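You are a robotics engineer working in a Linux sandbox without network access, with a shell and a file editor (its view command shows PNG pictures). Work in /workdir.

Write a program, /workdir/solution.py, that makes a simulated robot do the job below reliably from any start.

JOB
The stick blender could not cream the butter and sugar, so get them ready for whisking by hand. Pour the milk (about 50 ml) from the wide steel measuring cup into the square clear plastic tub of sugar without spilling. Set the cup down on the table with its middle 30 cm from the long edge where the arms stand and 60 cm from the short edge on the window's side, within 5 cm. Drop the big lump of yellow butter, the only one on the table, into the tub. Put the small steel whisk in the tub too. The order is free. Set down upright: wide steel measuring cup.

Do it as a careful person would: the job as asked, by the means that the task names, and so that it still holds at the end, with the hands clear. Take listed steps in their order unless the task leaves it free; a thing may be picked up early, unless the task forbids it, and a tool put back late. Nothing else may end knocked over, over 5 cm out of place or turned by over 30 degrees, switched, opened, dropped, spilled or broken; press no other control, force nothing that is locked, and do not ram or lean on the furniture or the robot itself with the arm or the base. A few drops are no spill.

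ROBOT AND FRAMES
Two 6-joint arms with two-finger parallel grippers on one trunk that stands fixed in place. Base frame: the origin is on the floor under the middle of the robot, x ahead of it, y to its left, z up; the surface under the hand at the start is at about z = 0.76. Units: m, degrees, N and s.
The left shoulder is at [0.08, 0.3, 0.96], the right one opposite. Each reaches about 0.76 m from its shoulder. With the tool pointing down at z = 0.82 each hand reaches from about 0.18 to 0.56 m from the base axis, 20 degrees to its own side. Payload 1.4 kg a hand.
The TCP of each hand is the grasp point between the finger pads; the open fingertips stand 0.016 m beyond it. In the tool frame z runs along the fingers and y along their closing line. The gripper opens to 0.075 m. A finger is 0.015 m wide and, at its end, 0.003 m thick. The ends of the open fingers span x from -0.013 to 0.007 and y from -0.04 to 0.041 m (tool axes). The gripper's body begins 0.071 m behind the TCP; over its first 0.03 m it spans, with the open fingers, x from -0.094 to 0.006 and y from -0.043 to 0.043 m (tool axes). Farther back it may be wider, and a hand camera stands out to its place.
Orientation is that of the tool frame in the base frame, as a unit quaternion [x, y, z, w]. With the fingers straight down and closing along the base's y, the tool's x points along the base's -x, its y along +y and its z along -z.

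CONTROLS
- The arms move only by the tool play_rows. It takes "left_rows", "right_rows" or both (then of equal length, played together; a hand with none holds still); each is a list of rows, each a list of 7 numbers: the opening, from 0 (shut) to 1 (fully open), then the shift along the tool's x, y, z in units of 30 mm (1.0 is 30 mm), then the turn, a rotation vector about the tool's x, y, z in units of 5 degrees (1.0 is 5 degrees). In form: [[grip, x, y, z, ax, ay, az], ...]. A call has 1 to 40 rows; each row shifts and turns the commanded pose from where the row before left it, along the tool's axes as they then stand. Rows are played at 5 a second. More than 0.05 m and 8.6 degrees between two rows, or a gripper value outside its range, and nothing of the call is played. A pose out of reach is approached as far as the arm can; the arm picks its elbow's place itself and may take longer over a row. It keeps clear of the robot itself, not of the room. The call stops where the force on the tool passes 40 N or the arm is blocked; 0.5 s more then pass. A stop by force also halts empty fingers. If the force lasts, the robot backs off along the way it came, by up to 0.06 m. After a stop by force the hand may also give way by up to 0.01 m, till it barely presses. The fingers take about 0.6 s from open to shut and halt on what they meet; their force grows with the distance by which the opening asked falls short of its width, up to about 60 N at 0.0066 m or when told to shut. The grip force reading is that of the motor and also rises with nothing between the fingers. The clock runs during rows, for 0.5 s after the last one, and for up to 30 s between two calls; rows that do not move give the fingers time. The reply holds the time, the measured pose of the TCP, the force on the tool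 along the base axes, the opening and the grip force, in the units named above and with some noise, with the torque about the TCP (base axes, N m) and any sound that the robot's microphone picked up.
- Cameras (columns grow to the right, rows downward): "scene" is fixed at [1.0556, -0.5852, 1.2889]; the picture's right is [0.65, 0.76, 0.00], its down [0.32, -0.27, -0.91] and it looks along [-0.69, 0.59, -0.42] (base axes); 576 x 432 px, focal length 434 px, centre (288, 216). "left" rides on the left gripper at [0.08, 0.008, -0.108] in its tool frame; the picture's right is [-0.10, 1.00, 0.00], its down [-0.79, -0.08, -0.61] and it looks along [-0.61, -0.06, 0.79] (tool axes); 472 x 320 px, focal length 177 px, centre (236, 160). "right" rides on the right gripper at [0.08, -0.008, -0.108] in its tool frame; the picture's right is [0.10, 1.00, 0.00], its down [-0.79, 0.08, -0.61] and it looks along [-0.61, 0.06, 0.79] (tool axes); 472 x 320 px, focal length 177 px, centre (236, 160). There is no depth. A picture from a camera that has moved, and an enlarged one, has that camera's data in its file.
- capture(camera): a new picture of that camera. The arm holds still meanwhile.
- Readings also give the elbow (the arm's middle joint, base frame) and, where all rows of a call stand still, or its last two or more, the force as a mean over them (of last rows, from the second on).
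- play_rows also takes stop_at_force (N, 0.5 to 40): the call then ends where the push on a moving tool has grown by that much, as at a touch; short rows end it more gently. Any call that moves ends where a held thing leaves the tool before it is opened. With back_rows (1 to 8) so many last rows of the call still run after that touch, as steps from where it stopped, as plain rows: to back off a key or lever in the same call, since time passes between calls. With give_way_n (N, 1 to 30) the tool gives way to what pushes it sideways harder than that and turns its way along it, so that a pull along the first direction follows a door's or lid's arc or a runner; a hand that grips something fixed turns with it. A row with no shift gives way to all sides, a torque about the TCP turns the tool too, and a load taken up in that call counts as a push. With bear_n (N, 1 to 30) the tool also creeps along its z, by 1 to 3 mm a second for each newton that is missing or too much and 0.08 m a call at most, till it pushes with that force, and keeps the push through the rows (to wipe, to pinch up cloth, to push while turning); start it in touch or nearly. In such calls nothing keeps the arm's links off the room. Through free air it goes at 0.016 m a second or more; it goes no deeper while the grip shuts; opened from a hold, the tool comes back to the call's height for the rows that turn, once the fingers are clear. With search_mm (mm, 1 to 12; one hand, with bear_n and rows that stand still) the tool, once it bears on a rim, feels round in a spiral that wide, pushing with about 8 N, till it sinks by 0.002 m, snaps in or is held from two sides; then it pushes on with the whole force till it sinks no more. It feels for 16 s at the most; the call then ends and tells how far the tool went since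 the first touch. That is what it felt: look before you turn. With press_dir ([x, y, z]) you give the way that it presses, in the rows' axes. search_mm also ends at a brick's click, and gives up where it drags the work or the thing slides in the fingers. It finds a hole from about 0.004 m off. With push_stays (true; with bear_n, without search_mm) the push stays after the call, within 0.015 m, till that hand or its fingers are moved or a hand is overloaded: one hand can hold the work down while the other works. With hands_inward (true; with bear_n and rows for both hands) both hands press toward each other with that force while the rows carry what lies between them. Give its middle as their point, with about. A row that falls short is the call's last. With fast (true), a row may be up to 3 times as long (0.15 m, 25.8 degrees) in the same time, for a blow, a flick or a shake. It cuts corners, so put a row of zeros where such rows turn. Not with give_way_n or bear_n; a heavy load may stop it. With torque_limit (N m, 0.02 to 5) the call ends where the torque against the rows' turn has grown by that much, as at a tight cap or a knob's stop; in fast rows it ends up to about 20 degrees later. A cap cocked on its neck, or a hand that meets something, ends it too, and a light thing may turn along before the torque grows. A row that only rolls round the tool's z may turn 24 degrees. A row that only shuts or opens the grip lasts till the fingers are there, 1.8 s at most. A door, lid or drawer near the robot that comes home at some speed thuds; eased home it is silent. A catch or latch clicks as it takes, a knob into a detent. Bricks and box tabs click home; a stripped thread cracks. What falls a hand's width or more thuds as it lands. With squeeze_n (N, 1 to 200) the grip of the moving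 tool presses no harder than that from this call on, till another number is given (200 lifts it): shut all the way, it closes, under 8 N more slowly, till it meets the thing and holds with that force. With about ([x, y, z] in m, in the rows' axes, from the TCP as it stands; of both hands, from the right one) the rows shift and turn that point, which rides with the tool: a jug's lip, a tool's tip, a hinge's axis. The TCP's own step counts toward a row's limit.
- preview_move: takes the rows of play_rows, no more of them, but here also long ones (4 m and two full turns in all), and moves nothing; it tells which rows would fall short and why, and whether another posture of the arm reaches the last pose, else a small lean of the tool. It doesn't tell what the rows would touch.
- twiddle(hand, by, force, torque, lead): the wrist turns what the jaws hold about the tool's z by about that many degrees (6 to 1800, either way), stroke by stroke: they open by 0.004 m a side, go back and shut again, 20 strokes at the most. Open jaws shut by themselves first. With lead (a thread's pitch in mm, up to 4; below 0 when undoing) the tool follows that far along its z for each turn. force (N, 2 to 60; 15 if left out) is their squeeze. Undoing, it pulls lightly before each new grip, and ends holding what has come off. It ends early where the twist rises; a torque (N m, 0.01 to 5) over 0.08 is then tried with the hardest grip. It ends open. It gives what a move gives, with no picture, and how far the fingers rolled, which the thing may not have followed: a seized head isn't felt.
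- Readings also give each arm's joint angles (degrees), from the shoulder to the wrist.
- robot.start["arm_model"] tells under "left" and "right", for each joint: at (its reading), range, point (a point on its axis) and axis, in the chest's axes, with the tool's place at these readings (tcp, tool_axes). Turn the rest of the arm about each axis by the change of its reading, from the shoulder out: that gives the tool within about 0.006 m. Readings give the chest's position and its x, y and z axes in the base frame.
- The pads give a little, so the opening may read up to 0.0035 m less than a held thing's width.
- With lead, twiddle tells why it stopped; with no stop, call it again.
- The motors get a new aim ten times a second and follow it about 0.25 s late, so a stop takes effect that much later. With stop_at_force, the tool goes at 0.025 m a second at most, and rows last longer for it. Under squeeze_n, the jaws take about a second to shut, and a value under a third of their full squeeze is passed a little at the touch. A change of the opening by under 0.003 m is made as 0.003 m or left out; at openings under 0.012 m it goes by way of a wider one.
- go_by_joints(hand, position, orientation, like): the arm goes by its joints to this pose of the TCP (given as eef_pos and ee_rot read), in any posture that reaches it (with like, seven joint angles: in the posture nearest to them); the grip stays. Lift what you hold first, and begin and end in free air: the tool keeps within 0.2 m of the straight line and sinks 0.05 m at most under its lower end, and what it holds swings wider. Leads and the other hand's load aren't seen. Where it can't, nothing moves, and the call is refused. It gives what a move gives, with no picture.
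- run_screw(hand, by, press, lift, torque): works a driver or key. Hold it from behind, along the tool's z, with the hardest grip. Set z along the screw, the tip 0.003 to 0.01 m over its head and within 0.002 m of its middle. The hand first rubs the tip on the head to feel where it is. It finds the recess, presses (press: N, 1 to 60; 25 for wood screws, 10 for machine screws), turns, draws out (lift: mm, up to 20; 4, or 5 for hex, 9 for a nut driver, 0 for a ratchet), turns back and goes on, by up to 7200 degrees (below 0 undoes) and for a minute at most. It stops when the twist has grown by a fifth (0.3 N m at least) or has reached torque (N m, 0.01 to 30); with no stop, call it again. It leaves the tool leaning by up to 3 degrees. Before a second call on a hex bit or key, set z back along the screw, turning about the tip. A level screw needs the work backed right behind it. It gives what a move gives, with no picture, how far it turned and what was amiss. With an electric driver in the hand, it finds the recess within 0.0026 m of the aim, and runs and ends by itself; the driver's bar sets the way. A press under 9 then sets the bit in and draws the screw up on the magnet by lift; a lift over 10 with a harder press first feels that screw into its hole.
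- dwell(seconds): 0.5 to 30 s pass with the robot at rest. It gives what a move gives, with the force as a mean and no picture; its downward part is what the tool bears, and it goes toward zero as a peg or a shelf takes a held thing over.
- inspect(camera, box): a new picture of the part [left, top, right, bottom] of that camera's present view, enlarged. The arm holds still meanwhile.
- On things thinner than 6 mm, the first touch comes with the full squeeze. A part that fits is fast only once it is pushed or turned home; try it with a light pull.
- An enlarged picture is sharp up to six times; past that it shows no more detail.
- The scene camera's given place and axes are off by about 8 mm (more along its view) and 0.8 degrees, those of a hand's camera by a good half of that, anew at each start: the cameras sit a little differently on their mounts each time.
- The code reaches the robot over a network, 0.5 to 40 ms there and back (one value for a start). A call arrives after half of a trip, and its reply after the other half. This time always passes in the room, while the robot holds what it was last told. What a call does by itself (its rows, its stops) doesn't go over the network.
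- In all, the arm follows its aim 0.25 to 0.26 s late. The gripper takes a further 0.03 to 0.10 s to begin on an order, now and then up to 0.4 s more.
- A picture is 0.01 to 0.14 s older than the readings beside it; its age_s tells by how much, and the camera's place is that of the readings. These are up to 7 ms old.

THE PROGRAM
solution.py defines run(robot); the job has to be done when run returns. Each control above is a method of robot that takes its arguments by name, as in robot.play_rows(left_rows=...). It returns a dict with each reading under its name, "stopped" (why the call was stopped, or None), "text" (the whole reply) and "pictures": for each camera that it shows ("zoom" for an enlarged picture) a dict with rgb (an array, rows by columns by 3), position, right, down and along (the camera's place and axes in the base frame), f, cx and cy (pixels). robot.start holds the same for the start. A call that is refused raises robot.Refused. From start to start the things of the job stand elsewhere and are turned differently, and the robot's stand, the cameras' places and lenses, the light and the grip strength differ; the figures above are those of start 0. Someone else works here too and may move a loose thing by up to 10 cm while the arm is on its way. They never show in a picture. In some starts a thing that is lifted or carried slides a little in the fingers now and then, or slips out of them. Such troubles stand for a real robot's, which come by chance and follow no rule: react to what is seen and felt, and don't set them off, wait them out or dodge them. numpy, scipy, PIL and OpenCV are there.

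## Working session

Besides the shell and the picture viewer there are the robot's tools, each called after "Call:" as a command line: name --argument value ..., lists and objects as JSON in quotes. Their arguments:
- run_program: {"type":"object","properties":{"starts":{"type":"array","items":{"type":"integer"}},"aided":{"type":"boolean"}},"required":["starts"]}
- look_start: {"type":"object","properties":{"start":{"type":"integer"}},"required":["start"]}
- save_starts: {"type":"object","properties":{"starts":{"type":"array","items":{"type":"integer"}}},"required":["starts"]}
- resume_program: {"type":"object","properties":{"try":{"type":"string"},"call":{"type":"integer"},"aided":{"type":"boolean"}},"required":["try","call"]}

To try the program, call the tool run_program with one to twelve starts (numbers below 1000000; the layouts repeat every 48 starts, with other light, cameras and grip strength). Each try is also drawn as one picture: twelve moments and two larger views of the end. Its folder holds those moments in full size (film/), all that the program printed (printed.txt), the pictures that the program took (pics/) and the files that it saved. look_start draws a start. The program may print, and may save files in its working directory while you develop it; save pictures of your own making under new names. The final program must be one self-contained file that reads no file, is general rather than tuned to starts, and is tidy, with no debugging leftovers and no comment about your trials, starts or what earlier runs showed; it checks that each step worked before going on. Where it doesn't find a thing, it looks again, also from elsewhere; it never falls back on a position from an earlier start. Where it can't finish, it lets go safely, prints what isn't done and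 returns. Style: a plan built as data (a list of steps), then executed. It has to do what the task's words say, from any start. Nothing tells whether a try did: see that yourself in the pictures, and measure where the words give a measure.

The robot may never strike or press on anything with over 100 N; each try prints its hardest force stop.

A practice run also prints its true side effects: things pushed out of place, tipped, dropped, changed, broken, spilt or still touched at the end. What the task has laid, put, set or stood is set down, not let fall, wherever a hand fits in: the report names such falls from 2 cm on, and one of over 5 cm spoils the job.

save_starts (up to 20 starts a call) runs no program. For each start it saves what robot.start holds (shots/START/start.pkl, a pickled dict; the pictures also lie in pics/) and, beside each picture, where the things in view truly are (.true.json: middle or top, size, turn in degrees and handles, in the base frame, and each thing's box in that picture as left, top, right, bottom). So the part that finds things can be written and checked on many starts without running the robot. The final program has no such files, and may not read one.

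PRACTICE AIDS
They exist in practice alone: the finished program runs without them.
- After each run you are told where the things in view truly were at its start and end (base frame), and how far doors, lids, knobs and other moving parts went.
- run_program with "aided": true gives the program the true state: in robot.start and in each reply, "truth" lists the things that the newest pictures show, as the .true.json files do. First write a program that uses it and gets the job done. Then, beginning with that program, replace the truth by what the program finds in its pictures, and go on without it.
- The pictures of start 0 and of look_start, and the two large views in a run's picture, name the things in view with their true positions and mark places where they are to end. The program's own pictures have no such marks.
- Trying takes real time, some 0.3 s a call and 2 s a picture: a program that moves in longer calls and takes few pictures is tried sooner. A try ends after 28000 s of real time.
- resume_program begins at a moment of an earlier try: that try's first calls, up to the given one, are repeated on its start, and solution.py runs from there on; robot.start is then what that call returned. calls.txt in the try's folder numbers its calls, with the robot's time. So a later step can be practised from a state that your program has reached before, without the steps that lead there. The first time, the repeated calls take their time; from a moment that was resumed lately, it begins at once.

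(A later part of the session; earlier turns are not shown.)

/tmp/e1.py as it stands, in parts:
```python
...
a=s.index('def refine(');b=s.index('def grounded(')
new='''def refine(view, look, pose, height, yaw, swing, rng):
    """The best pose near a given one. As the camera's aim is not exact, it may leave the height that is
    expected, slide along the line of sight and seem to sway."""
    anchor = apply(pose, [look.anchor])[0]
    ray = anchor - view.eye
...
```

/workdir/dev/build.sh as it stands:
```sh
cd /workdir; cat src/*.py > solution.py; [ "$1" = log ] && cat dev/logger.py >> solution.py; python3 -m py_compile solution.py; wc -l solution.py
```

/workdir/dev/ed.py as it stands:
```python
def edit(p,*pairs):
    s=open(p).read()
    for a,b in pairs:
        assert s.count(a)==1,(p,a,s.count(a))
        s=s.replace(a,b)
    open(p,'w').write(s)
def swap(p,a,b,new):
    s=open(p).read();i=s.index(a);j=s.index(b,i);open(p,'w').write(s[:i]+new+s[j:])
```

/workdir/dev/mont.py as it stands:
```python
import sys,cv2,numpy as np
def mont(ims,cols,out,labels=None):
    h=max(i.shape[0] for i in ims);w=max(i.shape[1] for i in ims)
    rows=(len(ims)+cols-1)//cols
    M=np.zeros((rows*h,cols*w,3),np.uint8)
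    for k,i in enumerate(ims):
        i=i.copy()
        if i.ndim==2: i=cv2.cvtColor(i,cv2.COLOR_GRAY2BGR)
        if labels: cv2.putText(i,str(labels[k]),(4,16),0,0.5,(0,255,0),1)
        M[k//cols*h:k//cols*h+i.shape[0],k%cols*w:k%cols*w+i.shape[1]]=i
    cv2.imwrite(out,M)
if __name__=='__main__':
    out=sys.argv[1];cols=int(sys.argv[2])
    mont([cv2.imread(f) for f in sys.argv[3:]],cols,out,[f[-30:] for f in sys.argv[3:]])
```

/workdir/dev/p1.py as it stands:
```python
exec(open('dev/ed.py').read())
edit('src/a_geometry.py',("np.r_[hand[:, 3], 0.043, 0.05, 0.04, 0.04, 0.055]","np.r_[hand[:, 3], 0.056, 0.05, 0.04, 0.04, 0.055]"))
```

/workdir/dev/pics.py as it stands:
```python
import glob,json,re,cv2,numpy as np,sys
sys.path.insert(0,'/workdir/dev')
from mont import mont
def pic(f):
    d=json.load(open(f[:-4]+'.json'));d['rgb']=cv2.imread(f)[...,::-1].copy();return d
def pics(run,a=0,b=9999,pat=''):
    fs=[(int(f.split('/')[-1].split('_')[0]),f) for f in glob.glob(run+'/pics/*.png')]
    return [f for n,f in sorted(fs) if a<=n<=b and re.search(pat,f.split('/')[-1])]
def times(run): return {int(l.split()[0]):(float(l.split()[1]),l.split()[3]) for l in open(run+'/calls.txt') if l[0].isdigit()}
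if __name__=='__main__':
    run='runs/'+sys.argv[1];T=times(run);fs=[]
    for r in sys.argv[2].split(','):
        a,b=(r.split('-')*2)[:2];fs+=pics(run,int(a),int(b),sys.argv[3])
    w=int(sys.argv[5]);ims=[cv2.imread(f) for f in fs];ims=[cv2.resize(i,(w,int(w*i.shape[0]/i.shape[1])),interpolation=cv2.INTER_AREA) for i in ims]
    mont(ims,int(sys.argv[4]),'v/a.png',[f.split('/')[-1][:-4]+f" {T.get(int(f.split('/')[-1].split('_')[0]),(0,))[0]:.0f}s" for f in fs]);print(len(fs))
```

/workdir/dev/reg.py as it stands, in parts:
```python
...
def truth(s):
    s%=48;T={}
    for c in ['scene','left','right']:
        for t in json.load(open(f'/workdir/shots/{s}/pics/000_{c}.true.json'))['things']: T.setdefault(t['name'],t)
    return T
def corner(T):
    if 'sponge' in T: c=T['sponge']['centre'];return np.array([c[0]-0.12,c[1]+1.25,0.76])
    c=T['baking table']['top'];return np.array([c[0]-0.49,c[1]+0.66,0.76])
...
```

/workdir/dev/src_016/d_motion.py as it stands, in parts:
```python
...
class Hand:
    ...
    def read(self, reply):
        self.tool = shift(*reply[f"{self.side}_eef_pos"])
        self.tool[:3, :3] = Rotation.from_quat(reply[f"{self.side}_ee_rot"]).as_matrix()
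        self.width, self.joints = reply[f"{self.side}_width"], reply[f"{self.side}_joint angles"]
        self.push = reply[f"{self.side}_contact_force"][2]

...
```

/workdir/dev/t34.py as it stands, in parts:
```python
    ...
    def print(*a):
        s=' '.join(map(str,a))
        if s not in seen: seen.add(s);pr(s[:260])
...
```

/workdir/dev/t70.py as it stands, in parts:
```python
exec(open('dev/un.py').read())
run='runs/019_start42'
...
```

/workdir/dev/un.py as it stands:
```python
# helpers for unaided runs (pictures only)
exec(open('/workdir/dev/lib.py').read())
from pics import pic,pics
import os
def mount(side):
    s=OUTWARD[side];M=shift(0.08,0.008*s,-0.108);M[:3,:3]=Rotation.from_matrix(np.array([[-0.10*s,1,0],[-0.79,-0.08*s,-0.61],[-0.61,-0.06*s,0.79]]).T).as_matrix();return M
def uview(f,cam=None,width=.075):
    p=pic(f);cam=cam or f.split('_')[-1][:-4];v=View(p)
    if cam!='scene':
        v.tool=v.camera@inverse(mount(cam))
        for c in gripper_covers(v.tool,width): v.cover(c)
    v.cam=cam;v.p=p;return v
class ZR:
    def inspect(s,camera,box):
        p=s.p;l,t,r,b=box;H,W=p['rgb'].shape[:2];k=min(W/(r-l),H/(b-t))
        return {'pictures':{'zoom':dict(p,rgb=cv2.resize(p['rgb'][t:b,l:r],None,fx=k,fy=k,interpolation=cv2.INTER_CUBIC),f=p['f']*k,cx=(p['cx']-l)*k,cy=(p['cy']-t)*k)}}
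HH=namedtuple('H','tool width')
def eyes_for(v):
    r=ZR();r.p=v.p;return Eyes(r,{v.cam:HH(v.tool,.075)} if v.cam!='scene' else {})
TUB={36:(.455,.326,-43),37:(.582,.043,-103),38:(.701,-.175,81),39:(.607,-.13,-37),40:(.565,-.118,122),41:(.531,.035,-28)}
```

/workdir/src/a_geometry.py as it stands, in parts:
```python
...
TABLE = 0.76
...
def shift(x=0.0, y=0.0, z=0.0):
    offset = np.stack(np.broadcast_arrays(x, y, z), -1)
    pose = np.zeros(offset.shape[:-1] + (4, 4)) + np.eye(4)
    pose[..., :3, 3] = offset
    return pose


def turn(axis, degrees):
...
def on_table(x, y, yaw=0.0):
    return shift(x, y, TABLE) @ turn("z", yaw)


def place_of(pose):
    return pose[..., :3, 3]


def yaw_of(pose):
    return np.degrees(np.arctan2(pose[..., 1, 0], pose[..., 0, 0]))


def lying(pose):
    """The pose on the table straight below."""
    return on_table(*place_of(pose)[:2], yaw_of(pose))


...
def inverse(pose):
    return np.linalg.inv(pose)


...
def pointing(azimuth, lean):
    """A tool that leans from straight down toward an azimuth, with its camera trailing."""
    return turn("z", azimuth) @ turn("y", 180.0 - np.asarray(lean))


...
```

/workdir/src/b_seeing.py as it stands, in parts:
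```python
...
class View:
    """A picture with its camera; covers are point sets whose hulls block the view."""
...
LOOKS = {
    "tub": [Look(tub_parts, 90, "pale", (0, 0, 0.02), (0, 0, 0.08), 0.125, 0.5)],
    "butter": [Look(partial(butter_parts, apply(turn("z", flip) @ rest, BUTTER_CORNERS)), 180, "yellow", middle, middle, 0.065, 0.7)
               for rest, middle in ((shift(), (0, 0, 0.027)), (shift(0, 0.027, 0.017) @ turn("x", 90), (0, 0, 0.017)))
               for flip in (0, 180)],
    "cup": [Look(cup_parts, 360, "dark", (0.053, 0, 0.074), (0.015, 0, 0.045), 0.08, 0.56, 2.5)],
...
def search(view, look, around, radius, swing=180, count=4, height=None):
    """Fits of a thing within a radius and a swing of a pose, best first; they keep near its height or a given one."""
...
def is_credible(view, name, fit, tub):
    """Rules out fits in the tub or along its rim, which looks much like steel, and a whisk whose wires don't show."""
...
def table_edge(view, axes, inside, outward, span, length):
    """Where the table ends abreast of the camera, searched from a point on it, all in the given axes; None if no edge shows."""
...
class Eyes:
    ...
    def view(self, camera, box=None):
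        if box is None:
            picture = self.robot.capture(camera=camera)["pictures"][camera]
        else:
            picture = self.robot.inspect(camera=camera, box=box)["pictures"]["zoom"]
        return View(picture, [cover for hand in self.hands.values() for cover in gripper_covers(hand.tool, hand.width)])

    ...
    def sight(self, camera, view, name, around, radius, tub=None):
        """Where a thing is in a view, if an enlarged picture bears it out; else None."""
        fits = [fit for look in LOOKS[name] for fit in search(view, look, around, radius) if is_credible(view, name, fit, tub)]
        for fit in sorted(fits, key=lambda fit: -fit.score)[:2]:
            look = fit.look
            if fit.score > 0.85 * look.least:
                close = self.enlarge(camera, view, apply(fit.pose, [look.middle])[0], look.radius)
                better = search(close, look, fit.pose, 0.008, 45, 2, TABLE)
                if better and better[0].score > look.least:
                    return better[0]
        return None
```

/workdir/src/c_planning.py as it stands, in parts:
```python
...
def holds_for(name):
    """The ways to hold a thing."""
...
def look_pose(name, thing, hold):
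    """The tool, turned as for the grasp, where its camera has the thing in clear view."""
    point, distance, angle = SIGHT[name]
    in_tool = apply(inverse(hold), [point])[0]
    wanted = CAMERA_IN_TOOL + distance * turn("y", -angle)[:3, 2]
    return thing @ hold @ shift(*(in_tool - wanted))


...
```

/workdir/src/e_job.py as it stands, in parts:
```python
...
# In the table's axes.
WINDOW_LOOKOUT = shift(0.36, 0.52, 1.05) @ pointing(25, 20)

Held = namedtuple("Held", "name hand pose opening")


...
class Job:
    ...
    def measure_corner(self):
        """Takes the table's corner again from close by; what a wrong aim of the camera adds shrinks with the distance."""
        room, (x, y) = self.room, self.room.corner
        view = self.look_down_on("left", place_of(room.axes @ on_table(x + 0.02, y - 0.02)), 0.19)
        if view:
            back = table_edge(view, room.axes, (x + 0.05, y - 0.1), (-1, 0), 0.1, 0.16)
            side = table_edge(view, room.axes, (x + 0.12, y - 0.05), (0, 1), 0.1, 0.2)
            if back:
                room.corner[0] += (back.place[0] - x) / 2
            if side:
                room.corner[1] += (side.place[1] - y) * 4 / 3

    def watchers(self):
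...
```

```bash
cd /workdir; cat > dev/t71.py <<'E'
exec(open('dev/un.py').read())
run='runs/019_start42/pics/';ims=[];lab=[]
around=on_table(.46,.075,-80)
for n in (116,123,130,160,191,198,205,212):
    import os
    f=f'{run}{n:03d}_right.png'
    if not os.path.exists(f): continue
    v=uview(f,width=.05);out=[]
    for look in LOOKS['cup']:
        fits=search(v,look,around,.17)
        z=View(pic(f'{run}{n+1:03d}_zoom.png'))
        if fits:
            b=search(z,look,fits[0].pose,.008,45,2,TABLE)
            out.append((round(fits[0].score,2),(place_of(fits[0].pose)*1000).round().tolist(),round(yaw_of(fits[0].pose)),[(round(q.score,2),(place_of(q.pose)*1000).round().tolist(),round(yaw_of(q.pose))) for q in b[:1]],look.least))
    print(n,re.sub(r'np.float\d+','',str(out)));ims.append(cv2.imread(f'{run}{n+1:03d}_zoom.png'));lab.append(str(n))
mont(ims,3,'v/a.png',lab)
E
python3 dev/t71.py; ls runs/019_start42/pics/*.png | sed 's/.*\///; s/.png//' | awk -F_ '$1>=190 && $1<=235' | tr '\n' ' '; grep -n '"cup":' -B3 -A16 src/b_seeing.py | head -70
```

```text
116 [((0.6), [357.0, -132.0, 757.0], 1, [((0.58), [358.0, -132.0, 757.0], 0)], 0.56)]
123 [((0.61), [322.0, -109.0, 747.0], 0, [((0.57), [310.0, -100.0, 744.0], -5)], 0.56)]
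130 [((0.58), [321.0, -114.0, 770.0], 0, [((0.57), [283.0, -96.0, 750.0], 4)], 0.56)]
160 [((0.63), [277.0, -89.0, 737.0], -4, [((0.62), [283.0, -90.0, 739.0], -5)], 0.56)]
191 [((0.64), [290.0, -95.0, 740.0], -4, [((0.63), [281.0, -91.0, 736.0], -3)], 0.56)]
198 [((0.83), [451.0, 86.0, 743.0], -77, [((0.81), [453.0, 82.0, 745.0], -80)], 0.56)]
191_right 192_zoom 194_right 195_zoom 198_right 199_zoom 202_right 210_scene 211_scene 212_scene 213_zoom 214_left 215_zoom 218_scene 230_scene 231_scene 232_zoom 233_left 234_zoom 209-    "butter": [Look(partial(butter_parts, apply(turn("z", flip) @ rest, BUTTER_CORNERS)), 180, "yellow", middle, middle, 0.065, 0.7)
210-               for rest, middle in ((shift(), (0, 0, 0.027)), (shift(0, 0.027, 0.017) @ turn("x", 90), (0, 0, 0.017)))
211-               for flip in (0, 180)],
212:    "cup": [Look(cup_parts, 360, "dark", (0.053, 0, 0.074), (0.015, 0, 0.045), 0.08, 0.56, 2.5)],
213-    "whisk": [Look(whisk_parts, 360, "sheen", (-0.03, 0, 0.014), (0, 0, 0.012), 0.14, 0.55)],
214-}
215-LEANING_WHISK = LOOKS["whisk"][0]._replace(parts=leaning_whisk_parts, least=0.4)
216-
217-
218-def agreement(view, look, poses, tolerance):
219-    """How well a thing at each of the poses agrees with a picture, from 0 to about 1."""
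220-    local = (inverse(view.camera) @ poses).astype(np.float32)
221-    eye = inverse(local)[:, :3, 3]
222-    depth = max(np.median(local[:, 2, 3]), 0.08)
223-    level = int(np.clip(np.round(np.log2(tolerance * view.focal / depth)), 0, 4))
224-    total = shown = whole = 0.0
225-    for part in look.parts(eye):
226-        points = apply(local, part.points.astype(np.float32))
227-        flat = points[..., :2] / np.maximum(points[..., 2:], 1e-3)
228-        pixels = view.centre + view.focal * flat
```

View /workdir/v/a.png

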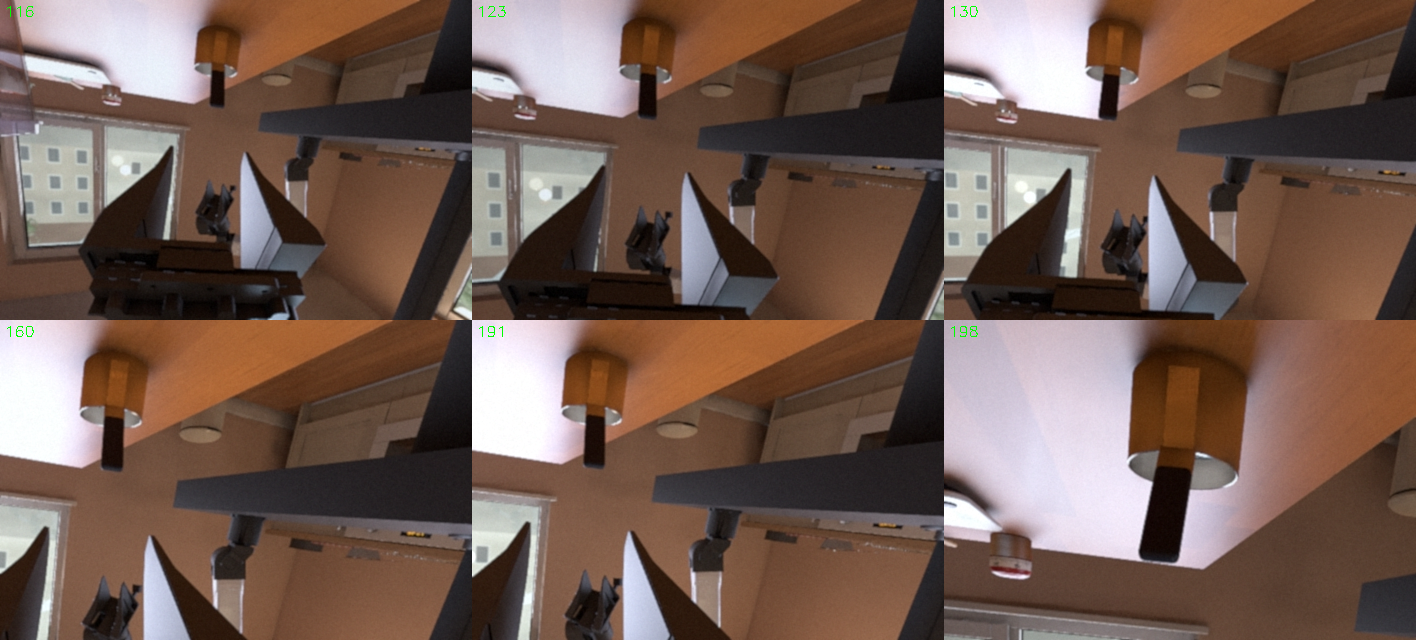

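```bash
cd /workdir; cat > dev/t72.py <<'E'
exec(open('dev/un.py').read())
run='runs/019_start42/pics/'
def sh(q): return (round(float(q.score),2),(place_of(q.pose)*1000).round().tolist(),round(yaw_of(q.pose)))
for n in (116,123,130,160,191,198):
    v=uview(f'{run}{n:03d}_right.png',width=.05);look=LOOKS['cup'][0]
    exp=v.tool@inverse(look_pose('cup',shift(),[h for h in holds_for('cup') if h.serves][-1].pose));around=lying(exp)
    print(n,'expected',(place_of(exp)*1000).round(),round(yaw_of(exp)),round(exp[2,2],2))
    for r in (.03,.17):
      for dz in (0,-.012,.012):
        t=time.time();print('   ',r,dz,[sh(q) for q in search(v,look,shift(z=dz)@around,r,180,4 if r>.1 else 2,TABLE)[:2]],round(time.time()-t,2))
E
sed -i '1a import time' dev/t72.py; python3 dev/t72.py; sed -n 170,212p src/b_seeing.py
```

```text
116 expected [455.  58. 762.] -74 1.0
    0.03 0 [(0.84, [439.0, 89.0, 743.0], -73), (0.84, [439.0, 88.0, 743.0], -74)] 0.12
    0.03 -0.012 [(0.85, [439.0, 89.0, 743.0], -74), (0.84, [439.0, 89.0, 743.0], -74)] 0.07
    0.03 0.012 [(0.46, [517.0, -27.0, 749.0], 150), (0.41, [517.0, 14.0, 752.0], -176)] 0.08
    0.17 0 [(0.84, [439.0, 88.0, 743.0], -74), (0.6, [325.0, -117.0, 748.0], -4)] 0.21
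    0.17 -0.012 [(0.84, [439.0, 89.0, 743.0], -74), (0.61, [371.0, -113.0, 755.0], -28)] 0.17
    0.17 0.012 [(0.6, [354.0, -131.0, 756.0], 1), (0.57, [262.0, -84.0, 767.0], -23)] 0.26
123 expected [444.  71. 761.] -73 1.0
    0.03 0 [(0.81, [446.0, 79.0, 746.0], -76), (0.48, [486.0, -21.0, 750.0], 120)] 0.13
    0.03 -0.012 [(0.82, [446.0, 78.0, 746.0], -75), (0.81, [446.0, 80.0, 746.0], -76)] 0.07
    0.03 0.012 [(0.48, [515.0, -18.0, 747.0], 149), (0.45, [525.0, -9.0, 762.0], -176)] 0.07
    0.17 0 [(0.61, [318.0, -106.0, 746.0], -2), (0.6, [364.0, -104.0, 755.0], -23)] 0.22
    0.17 -0.012 [(0.61, [315.0, -105.0, 745.0], -2), (0.59, [365.0, -95.0, 754.0], -33)] 0.18
    0.17 0.012 [(0.58, [259.0, -75.0, 766.0], -21), (0.57, [369.0, -130.0, 774.0], 1)] 0.26
130 expected [447.  68. 762.] -78 1.0
    0.03 0 [(0.82, [448.0, 88.0, 743.0], -76), (0.48, [482.0, -8.0, 746.0], 115)] 0.12
    0.03 -0.012 [(0.82, [448.0, 88.0, 743.0], -76), (0.82, [448.0, 87.0, 743.0], -76)] 0.07
    0.03 0.012 [(0.46, [480.0, -21.0, 747.0], 110), (0.43, [523.0, -11.0, 761.0], -178)] 0.07
    0.17 0 [(0.61, [289.0, -99.0, 752.0], 4), (0.61, [290.0, -100.0, 752.0], 4)] 0.21
    0.17 -0.012 [(0.82, [448.0, 88.0, 743.0], -76), (0.61, [292.0, -100.0, 753.0], 4)] 0.17
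    0.17 0.012 [(0.61, [292.0, -101.0, 753.0], 4), (0.61, [297.0, -104.0, 754.0], 4)] 0.24
160 expected [457.  65. 762.] -75 1.0
    0.03 0 [(0.82, [446.0, 80.0, 745.0], -76), (0.82, [445.0, 81.0, 745.0], -76)] 0.11
    0.03 -0.012 [(0.83, [445.0, 82.0, 745.0], -76), (0.83, [446.0, 80.0, 745.0], -76)] 0.07
    0.03 0.012 [(0.45, [514.0, -28.0, 749.0], 145), (0.41, [519.0, 12.0, 753.0], -179)] 0.08
    0.17 0 [(0.59, [332.0, -115.0, 756.0], -1), (0.55, [360.0, -96.0, 752.0], -35)] 0.21
    0.17 -0.012 [(0.83, [446.0, 80.0, 745.0], -76), (0.59, [319.0, -112.0, 752.0], 2)] 0.16
    0.17 0.012 [(0.6, [334.0, -117.0, 761.0], -1), (0.59, [323.0, -112.0, 754.0], 1)] 0.24
191 expected [457.  65. 762.] -75 1.0
    0.03 0 [(0.81, [444.0, 81.0, 745.0], -75), (0.81, [444.0, 81.0, 745.0], -75)] 0.12
    0.03 -0.012 [(0.82, [444.0, 81.0, 745.0], -75), (0.81, [445.0, 81.0, 745.0], -76)] 0.07
    0.03 0.012 [(0.45, [505.0, -73.0, 751.0], 121), (0.41, [518.0, 16.0, 752.0], -176)] 0.08
    0.17 0 [(0.81, [444.0, 82.0, 745.0], -75), (0.64, [291.0, -95.0, 741.0], -4)] 0.21
    0.17 -0.012 [(0.82, [444.0, 81.0, 745.0], -75), (0.59, [341.0, -121.0, 756.0], 3)] 0.16
    0.17 0.012 [(0.6, [333.0, -116.0, 753.0], 3), (0.59, [336.0, -119.0, 757.0], 2)] 0.23
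198 expected [441.  73. 761.] -83 1.0
    0.03 0 [(0.83, [451.0, 86.0, 743.0], -77), (0.5, [453.0, 16.0, 737.0], 80)] 0.12
    0.03 -0.012 [(0.84, [451.0, 85.0, 743.0], -76), (0.5, [479.0, -88.0, 752.0], 99)] 0.07
    0.03 0.012 [(0.37, [510.0, -29.0, 767.0], 150), (0.37, [510.0, -30.0, 768.0], 151)] 0.07
    0.17 0 [(0.83, [451.0, 86.0, 743.0], -76), (0.44, [439.0, -94.0, 756.0], 62)] 0.18
    0.17 -0.012 [(0.84, [451.0, 85.0, 743.0], -76), (0.5, [482.0, -91.0, 753.0], 102)] 0.15
    0.17 0.012 [(0.51, [259.0, -21.0, 765.0], -60), (0.47, [294.0, -53.0, 789.0], 59)] 0.23
    tip = flanks(eye, (ends - outward * [[0.004], [0.01]]).reshape(-1, 3), axis, [0.002, 0.002, 0.005, 0.013])
    return [Part("edge", 0.5, flanks(eye, handle, axis, 0.006), axis),
            Part("edge", 0.7, fan, fan - (WHISK_NECK - 0.02 * axis)),
            Part("sheen", 0.9, handle), Part("sheen", 0.9, fan), Part("sheen", 0.5, tip),
            Part("sheen", -0.5, flanks(eye, handle, axis, 0.012)), Part("sheen", -0.8, beside), Part("sheen", -0.6, beyond),
            Part("busy", -0.3, beside), Part("wood", 0.6, beside), Part("green", -2.0, fan)]


def leaning_whisk_parts(eye):
    axis = unit(WHISK_BULB - WHISK_END)
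    handle = np.linspace(WHISK_END, WHISK_NECK, 10)[1:-1]
    wires = np.linspace(WHISK_NECK, WHISK_BULB, 8)[1:]
    fan = np.concatenate([flanks(eye, wires, axis, share * np.linspace(0.006, 0.021, 7)) for share in (0.9, 0.35)], 1)
    return [Part("edge", 0.5, flanks(eye, handle, axis, 0.0065), axis),
            Part("edge", 0.7, fan, fan - (WHISK_NECK - 0.02 * axis))]


def butter_parts(corners, eye):
    middle = corners.mean(0)
    outline, along = silhouette(eye, corners, BUTTER_ROUNDING, 20)
    return [Part("yellow", 1.4, middle + np.concatenate([0.8 * outline, 0.35 * outline[:, ::4]], 1)),
            Part("yellow", -1.0, middle + 1.25 * outline),
            Part("edge", 0.7, middle + outline, along),
            Part("busy", -0.5, middle + 0.35 * outline[:, ::4])]


def tub_parts(eye):
    return [Part("edge", 0.5, *rounded_square(TUB_HALF, 0.130, 32)),
            Part("edge", 0.5, *rounded_square(0.0595, TUB_HEIGHT, 32)),
            Part("sheen", 1.2, rounded_square(0.0615, 0.136, 32)[0]),
            Part("pale", 0.6, np.concatenate([rounded_square(0.036, z, 12)[0] for z in (0.008, 0.022)])),
            Part("wood", 0.4, rounded_square(0.07, 0.0, 12)[0])]


# Parts, the period of the turn, a cue that shows at an anchor point, a ball round it all,
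# the least score that counts, and by how much a sway shows.
Look = namedtuple("Look", "parts period cue anchor middle radius least sway", defaults=[0.0])
LOOKS = {
    "tub": [Look(tub_parts, 90, "pale", (0, 0, 0.02), (0, 0, 0.08), 0.125, 0.5)],
    "butter": [Look(partial(butter_parts, apply(turn("z", flip) @ rest, BUTTER_CORNERS)), 180, "yellow", middle, middle, 0.065, 0.7)
               for rest, middle in ((shift(), (0, 0, 0.027)), (shift(0, 0.027, 0.017) @ turn("x", 90), (0, 0, 0.017)))
               for flip in (0, 180)],
    "cup": [Look(cup_parts, 360, "dark", (0.053, 0, 0.074), (0.015, 0, 0.045), 0.08, 0.56, 2.5)],
```

```bash
cd /workdir; cat > dev/p2.py <<'E'
exec(open('dev/ed.py').read())
edit('src/b_seeing.py',("""        fits = [fit for look in LOOKS[name] for fit in search(view, look, around, radius) if is_credible(view, name, fit, tub)]
""","""        areas = [(around, radius)]
        if name == "cup" and radius < 0.2:
            # In a flat view a small error of the camera's aim puts the handle at another height.
            areas += [(shift(z=rise) @ around, 0.03) for rise in (-0.012, 0, 0.012)]
        fits = [fit for look in LOOKS[name] for area in areas for fit in search(view, look, *area, height=TABLE)
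                if is_credible(view, name, fit, tub)]
"""))
E
python3 dev/p2.py; sh dev/build.sh; cat > dev/t73.py <<'E'
exec(open('dev/un.py').read())
import glob
C={36:(.23,.75,45),132:(.23,.75,45),180:(.23,.75,45),42:(.33,.75,0),43:(.28,.75,0),44:(.33,.75,0),45:(.28,.8,0),46:(.28,.75,0),47:(.23,.8,0)}
for run in sorted(glob.glob('runs/019_*'))+['runs/018_start36','runs/018_start132','runs/018_start180']:
    s=int(run.split('start')[1]);x,y,h=C[s];A=turn('z',h);out=[]
    for f in pics(run,20,90,'left'):
        v=uview(f);e=v.eye@A[:3,:3]
        if e[1]<y-.36 or v.eye[0]>.15 and abs(v.eye[1]-.468)<.012 and abs(v.eye[2]-1.072)<.012: continue
        far=e[2]>1.02
        sd=table_edge(v,A,(.5,.5),(0,1),.45,.35) if far else table_edge(v,A,(x+.12,y-.05),(0,1),.13,.2)
        if sd: out.append(f"{f.split('/')[-1][:3]} eye {((e-[x,y,TABLE])*1000).round().astype(int).tolist()} err {round((sd.place[1]-y)*1000)} sl {sd.slant:.1f} axis {(v.camera[:3,2]@A[:3,:3]).round(2).tolist()}")
    print(s,' | '.join(out))
E
python3 dev/t73.py
```

```text
1645 solution.py
42 051 eye [-74, -273, 363] err 7 sl 4.5 axis [0.79, 0.3, -0.53] | 053 eye [-40, -92, 168] err 26 sl 3.5 axis [0.53, 0.66, -0.53]
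43 053 eye [-25, -271, 364] err 32 sl 0.5 axis [0.79, 0.29, -0.53] | 055 eye [-33, -74, 165] err 17 sl -0.5 axis [0.45, 0.72, -0.54]
44 052 eye [-76, -271, 364] err 3 sl 2.5 axis [0.79, 0.3, -0.53] | 054 eye [-42, -98, 164] err 16 sl 1.5 axis [0.53, 0.66, -0.53]
45 054 eye [-26, -323, 364] err 28 sl 1.5 axis [0.8, 0.3, -0.53] | 056 eye [-32, -105, 145] err 23 sl 1.0 axis [0.48, 0.8, -0.37]
46 053 eye [-27, -272, 363] err 15 sl 4.5 axis [0.79, 0.29, -0.53] | 055 eye [-27, -94, 164] err 21 sl 3.5 axis [0.47, 0.7, -0.54]
47 
36 048 eye [29, -274, 362] err 76 sl -1.5 axis [0.8, 0.29, -0.53] | 050 eye [155, -121, 176] err 47 sl -2.0 axis [-0.58, 0.79, -0.21]
132 049 eye [36, -275, 363] err 72 sl -1.5 axis [0.8, 0.28, -0.53] | 052 eye [88, -124, 145] err 65 sl -2.5 axis [-0.26, 0.94, -0.2]
180 049 eye [33, -276, 363] err 72 sl -1.0 axis [0.8, 0.28, -0.53] | 052 eye [77, -117, 145] err 48 sl -2.0 axis [-0.28, 0.94, -0.21]
```

```bash
cd /workdir; ls shots/36 shots/36/pics 2>/dev/null | head -20; grep -h -i "goal\|table" -r shots/36/pics/*.true.json 2>/dev/null | head -5 | cut -c1-300; grep -i "corner\|goal" runs/018_start36/dev.txt runs/018_start132/dev.txt runs/018_start180/dev.txt runs/018_start38/dev.txt | head -20 | cut -c1-260; python3 - <<'E'
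import cv2
im=cv2.imread('runs/018_start36/film.png');cv2.imwrite('v/a.png',im[600:])
E
```

```text
shots/36:
pics
start.pkl

shots/36/pics:
000_left.json
000_left.png
000_left.true.json
000_right.json
000_right.png
000_right.true.json
000_scene.json
000_scene.png
000_scene.true.json
{"time_s": 0.0, "things": [{"name": "butter piece", "centre": [0.209, 0.178, 0.789], "size": [0.037, 0.055, 0.058], "yaw": 35.0, "tilt": 0, "foot_top_z": [0.76, 0.818], "box": [64, 0, 144, 50]}, {"name": "clear plastic tub", "centre": [0.455, 0.326, 0.831], "size": [0.121, 0.121, 0.142], "yaw": -43.
{"time_s": 0.0, "things": [{"name": "butter piece", "centre": [0.209, 0.178, 0.789], "size": [0.037, 0.055, 0.058], "yaw": 35.0, "tilt": 0, "foot_top_z": [0.76, 0.818]}, {"name": "clear plastic tub", "centre": [0.455, 0.326, 0.831], "size": [0.121, 0.121, 0.142], "yaw": -43.0, "tilt": 0, "foot_top_z
{"time_s": 0.0, "things": [{"name": "butter piece", "centre": [0.209, 0.178, 0.789], "size": [0.037, 0.055, 0.058], "yaw": 35.0, "tilt": 0, "foot_top_z": [0.76, 0.818], "box": [308, 272, 332, 308]}, {"name": "clear plastic tub", "centre": [0.455, 0.326, 0.831], "size": [0.121, 0.121, 0.142], "yaw": 
runs/018_start36/dev.txt:44 t38 GOAL [0.213, 0.527, 0.76] heading 44.5 corner [0.221, 0.826] err [-568.  -17.]
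runs/018_start36/dev.txt:46 t43 GOAL [0.23, 0.493, 0.76] heading 44.5 corner [0.209, 0.79] err [-551.  -51.]
runs/018_start36/dev.txt:260 t298 END cup-goal [-460. -156.] axis [-439. -154.] tilt 0 butter [ 23.  -5. -34.] whisk [  50. -318.  -49.]
runs/018_start132/dev.txt:45 t38 GOAL [0.229, 0.53, 0.76] heading 44.0 corner [0.233, 0.822] err [-552.  -14.]
runs/018_start132/dev.txt:47 t45 GOAL [0.219, 0.515, 0.76] heading 44.0 corner [0.215, 0.819] err [-562.  -29.]
runs/018_start132/dev.txt:240 t272 END cup-goal [-460. -156.] axis [-439. -154.] tilt 0 butter [ 20.  -6. -27.] whisk [  13. -377.  -49.]
runs/018_start180/dev.txt:45 t38 GOAL [0.215, 0.53, 0.76] heading 44.2 corner [0.224, 0.83] err [-566.  -14.]
runs/018_start180/dev.txt:47 t44 GOAL [0.232, 0.494, 0.76] heading 44.2 corner [0.211, 0.792] err [-549.  -50.]
runs/018_start180/dev.txt:96 t104 END cup-goal [-460. -156.] axis [-439. -154.] tilt 0 butter [-11.   7. -36.] whisk [ -26. -388.  -49.]
runs/018_start38/dev.txt:47 t38 GOAL [0.632, 0.13, 0.76] heading 0.0 corner [0.332, 0.73] err [ 2. 30.]
runs/018_start38/dev.txt:49 t42 GOAL [0.632, 0.125, 0.76] heading 0.0 corner [0.332, 0.725] err [ 2. 25.]
runs/018_start38/dev.txt:87 t92 END cup-goal [-156. -123.] axis [-166. -141.] tilt 0 butter [ -1. -14. -26.] whisk [-266. -220.  -48.]
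```

View /workdir/v/a.png

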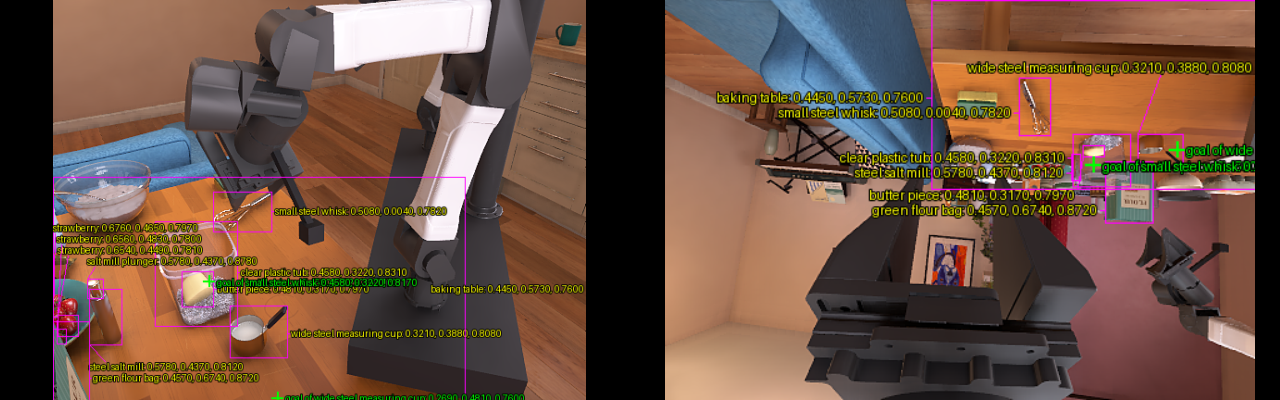

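```bash
cd /workdir; cat > dev/t74.py <<'E'
exec(open('dev/un.py').read())
import glob,os
from reg import truth,corner
C={36:(.23,.75,45),42:(.33,.75,0),43:(.28,.75,0),44:(.33,.75,0),45:(.28,.8,0),46:(.28,.75,0),47:(.23,.8,0)}
R=[]
for run in sorted(glob.glob('runs/01[12689]_*')):
    s=int(run.split('start')[1]);L=s%48
    x,y,h=C.get(L) or (*corner(truth(L))[:2],0);A=turn('z',h);far=None
    for f in pics(run,30,75,'left'):
        v=uview(f);e=v.eye@A[:3,:3]-[x,y,TABLE]
        if abs(e[2]-.363)<.006 and e[1]>-.4 and far is None:
            sd=table_edge(v,A,(.5,.5),(0,1),.45,.35);far=sd.place[1]-y if sd else None;continue
        if far is None or e[2]>.3 or e[1]<-.25: continue
        sd=table_edge(v,A,(x+.12,y+far-.05),(0,1),.1,.2)
        if not sd: print(run[5:],'no edge',(e*1000).round());break
        err=sd.place[1]-y;d=err-e[1];ang=np.degrees(np.arctan2(d,e[2])-np.arctan2(-e[1],e[2]))
        cor=lambda a:e[1]+e[2]*np.tan(np.arctan2(d,e[2])-np.radians(a))
        R.append((err+(err-far)/3,cor(4),cor(5),cor(6),far,ang/1000,h))
        print(run[5:],(e*1000).round().astype(int).tolist(),'far',round(far*1000),'near',round(err*1000),'now',round(R[-1][0]*1000),'deg',round(ang,1),'cor5',round(cor(5)*1000));break
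R=np.array(R)*1000;S=R[R[:,-1]==0];print('mean',S.mean(0).round(1),'sd',S.std(0).round(1),'max',np.abs(S).max(0).round())
E
python3 dev/t74.py
```

```text
011_start10 [-15, -90, 179] far -7 near 3 now 7 deg 0.9 cor5 -16
011_start11 [-7, -94, 181] far -11 near 12 now 19 deg 2.9 cor5 -8
011_start12 [-49, -109, 123] far 41 near 24 now 19 deg 5.7 cor5 3
011_start13 [-45, -134, 147] far -4 near 8 now 11 deg 1.6 cor5 -15
011_start14 [-32, -69, 179] far 9 near 17 now 19 deg 4.5 cor5 -2
011_start15 [-17, -102, 166] far 6 near 15 now 19 deg 3.7 cor5 -5
011_start2 [-51, -119, 147] far 11 near 6 now 4 deg 1.3 cor5 -15
011_start29 [-39, -109, 145] far 18 near 20 now 21 deg 4.8 cor5 -1
011_start4 [-35, -104, 165] far 6 near 10 now 11 deg 2.4 cor5 -10
011_start5 [-36, -109, 165] far -3 near 9 now 13 deg 2.2 cor5 -11
011_start8 [-21, -60, 181] far 17 near 16 now 15 deg 4.4 cor5 -2
011_start9 [-14, -61, 179] far 13 near 17 now 18 deg 4.7 cor5 -1
012_start16 [-5, -74, 189] far -20 near 11 now 21 deg 2.8 cor5 -8
012_start18 [-28, -62, 145] far 71 near 45 now 36 deg 13.2 cor5 26
012_start20 [-55, -120, 144] far 7 near 3 now 2 deg 0.7 cor5 -17
012_start21 [-17, -101, 178] far -16 near -6 now -3 deg -1.6 cor5 -25
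012_start23 [-38, -112, 180] far -42 near -16 now -7 deg -3.7 cor5 -35
012_start24 [-49, -74, 163] far 25 near 11 now 6 deg 3.0 cor5 -7
012_start25 [-36, -73, 167] far 31 near 19 now 15 deg 5.2 cor5 1
012_start26 [-41, -84, 145] far 42 near 20 now 13 deg 5.7 cor5 2
016_start37 [-40, -95, 145] far 42 near 24 now 19 deg 6.3 cor5 5
016_start38 [-44, -73, 165] far 26 near 28 now 29 deg 7.7 cor5 9
016_start39 [-38, -123, 165] far -17 near -8 now -5 deg -1.9 cor5 -29
016_start41 [-47, -141, 145] far -15 near -2 now 2 deg -0.4 cor5 -25
018_start132 [88, -124, 145] far 72 near 66 now 63 deg 12.0 cor5 35
018_start180 [77, -117, 145] far 72 near 48 now 40 deg 9.9 cor5 22
018_start26 [-41, -88, 145] far 43 near 22 now 16 deg 6.0 cor5 4
018_start36 [155, -121, 176] far 76 near 47 now 38 deg 9.2 cor5 20
018_start38 [-45, -69, 165] far 30 near 28 now 27 deg 7.8 cor5 10
019_start42 [-40, -92, 168] far 7 near 26 now 32 deg 6.3 cor5 5
019_start43 [-33, -74, 165] far 32 near 17 now 12 deg 4.8 cor5 -1
019_start44 [-42, -98, 164] far 3 near 13 now 16 deg 3.2 cor5 -7
019_start45 [-32, -105, 145] far 28 near 28 now 28 deg 6.5 cor5 6
019_start46 [-27, -94, 164] far 15 near 22 now 24 deg 5.4 cor5 1
mean [14.7 -1.7 -5.5 -9.1 12.6  3.7  0. ] sd [10.4 12.5 12.5 12.6 23.2  3.3  0. ] max [36. 31. 35. 39. 71. 13.  0.]
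```

```bash
cd /workdir; cat > dev/p3.py <<'E'
exec(open('dev/ed.py').read())
edit('src/e_job.py',("""                room.corner[1] += (side.place[1] - y) * 4 / 3
""","""                _, along, height = view.eye @ room.axes[:3, :3] - [0, 0, TABLE]
                edge = along + height * np.tan(np.arctan2(side.place[1] - along, height) - np.radians(DROOP))
                room.corner[1] += (edge - y) * 4 / 3
"""),("""WINDOW_LOOKOUT = shift(0.36, 0.52, 1.05) @ pointing(25, 20)
""","""WINDOW_LOOKOUT = shift(0.36, 0.52, 1.05) @ pointing(25, 20)
# By how much the camera of a hand that reaches far out points lower than it reads.
DROOP = 3.0
"""))
E
python3 dev/p3.py; sh dev/build.sh; export OMP_NUM_THREADS=1; python3 dev/mock.py '[17,28,30,36]' 0 | cut -c1-200; cat > dev/t75.py <<'E'
exec(open('dev/un.py').read())
run='runs/019_start42/pics/'
for n in (116,123,130,160,191,198):
    v=uview(f'{run}{n:03d}_right.png',width=.05)
    exp=v.tool@inverse(look_pose('cup',shift(),[h for h in holds_for('cup') if h.serves][-1].pose))
    s=eyes_for(v).sight('right',v,'cup',lying(exp),.17);print(n,s and (round(float(s.score),2),(place_of(s.pose)*1000).round().tolist(),round(yaw_of(s.pose))))
E
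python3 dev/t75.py
```

```text
1649 solution.py
17 robot 212s cpu 2s [  8. -11.] butter in; cup down; cup down; whisk down; whisk in; "All done."
28 robot 215s cpu 2s [  9. -10.] butter in; cup down; cup down; whisk down; whisk in; "All done."
30 robot 188s cpu 2s [  9. -10.] butter in; cup down; cup down; whisk in; "All done."
36 robot 196s cpu 2s [  8. -11.] butter in; cup down; cup down; whisk in; "All done."
116 (0.84, [438.0, 90.0, 743.0], -73)
123 (0.8, [443.0, 88.0, 744.0], -75)
130 (0.8, [449.0, 87.0, 744.0], -77)
160 (0.8, [444.0, 84.0, 744.0], -76)
191 (0.81, [440.0, 90.0, 743.0], -74)
198 (0.84, [451.0, 87.0, 743.0], -77)
```

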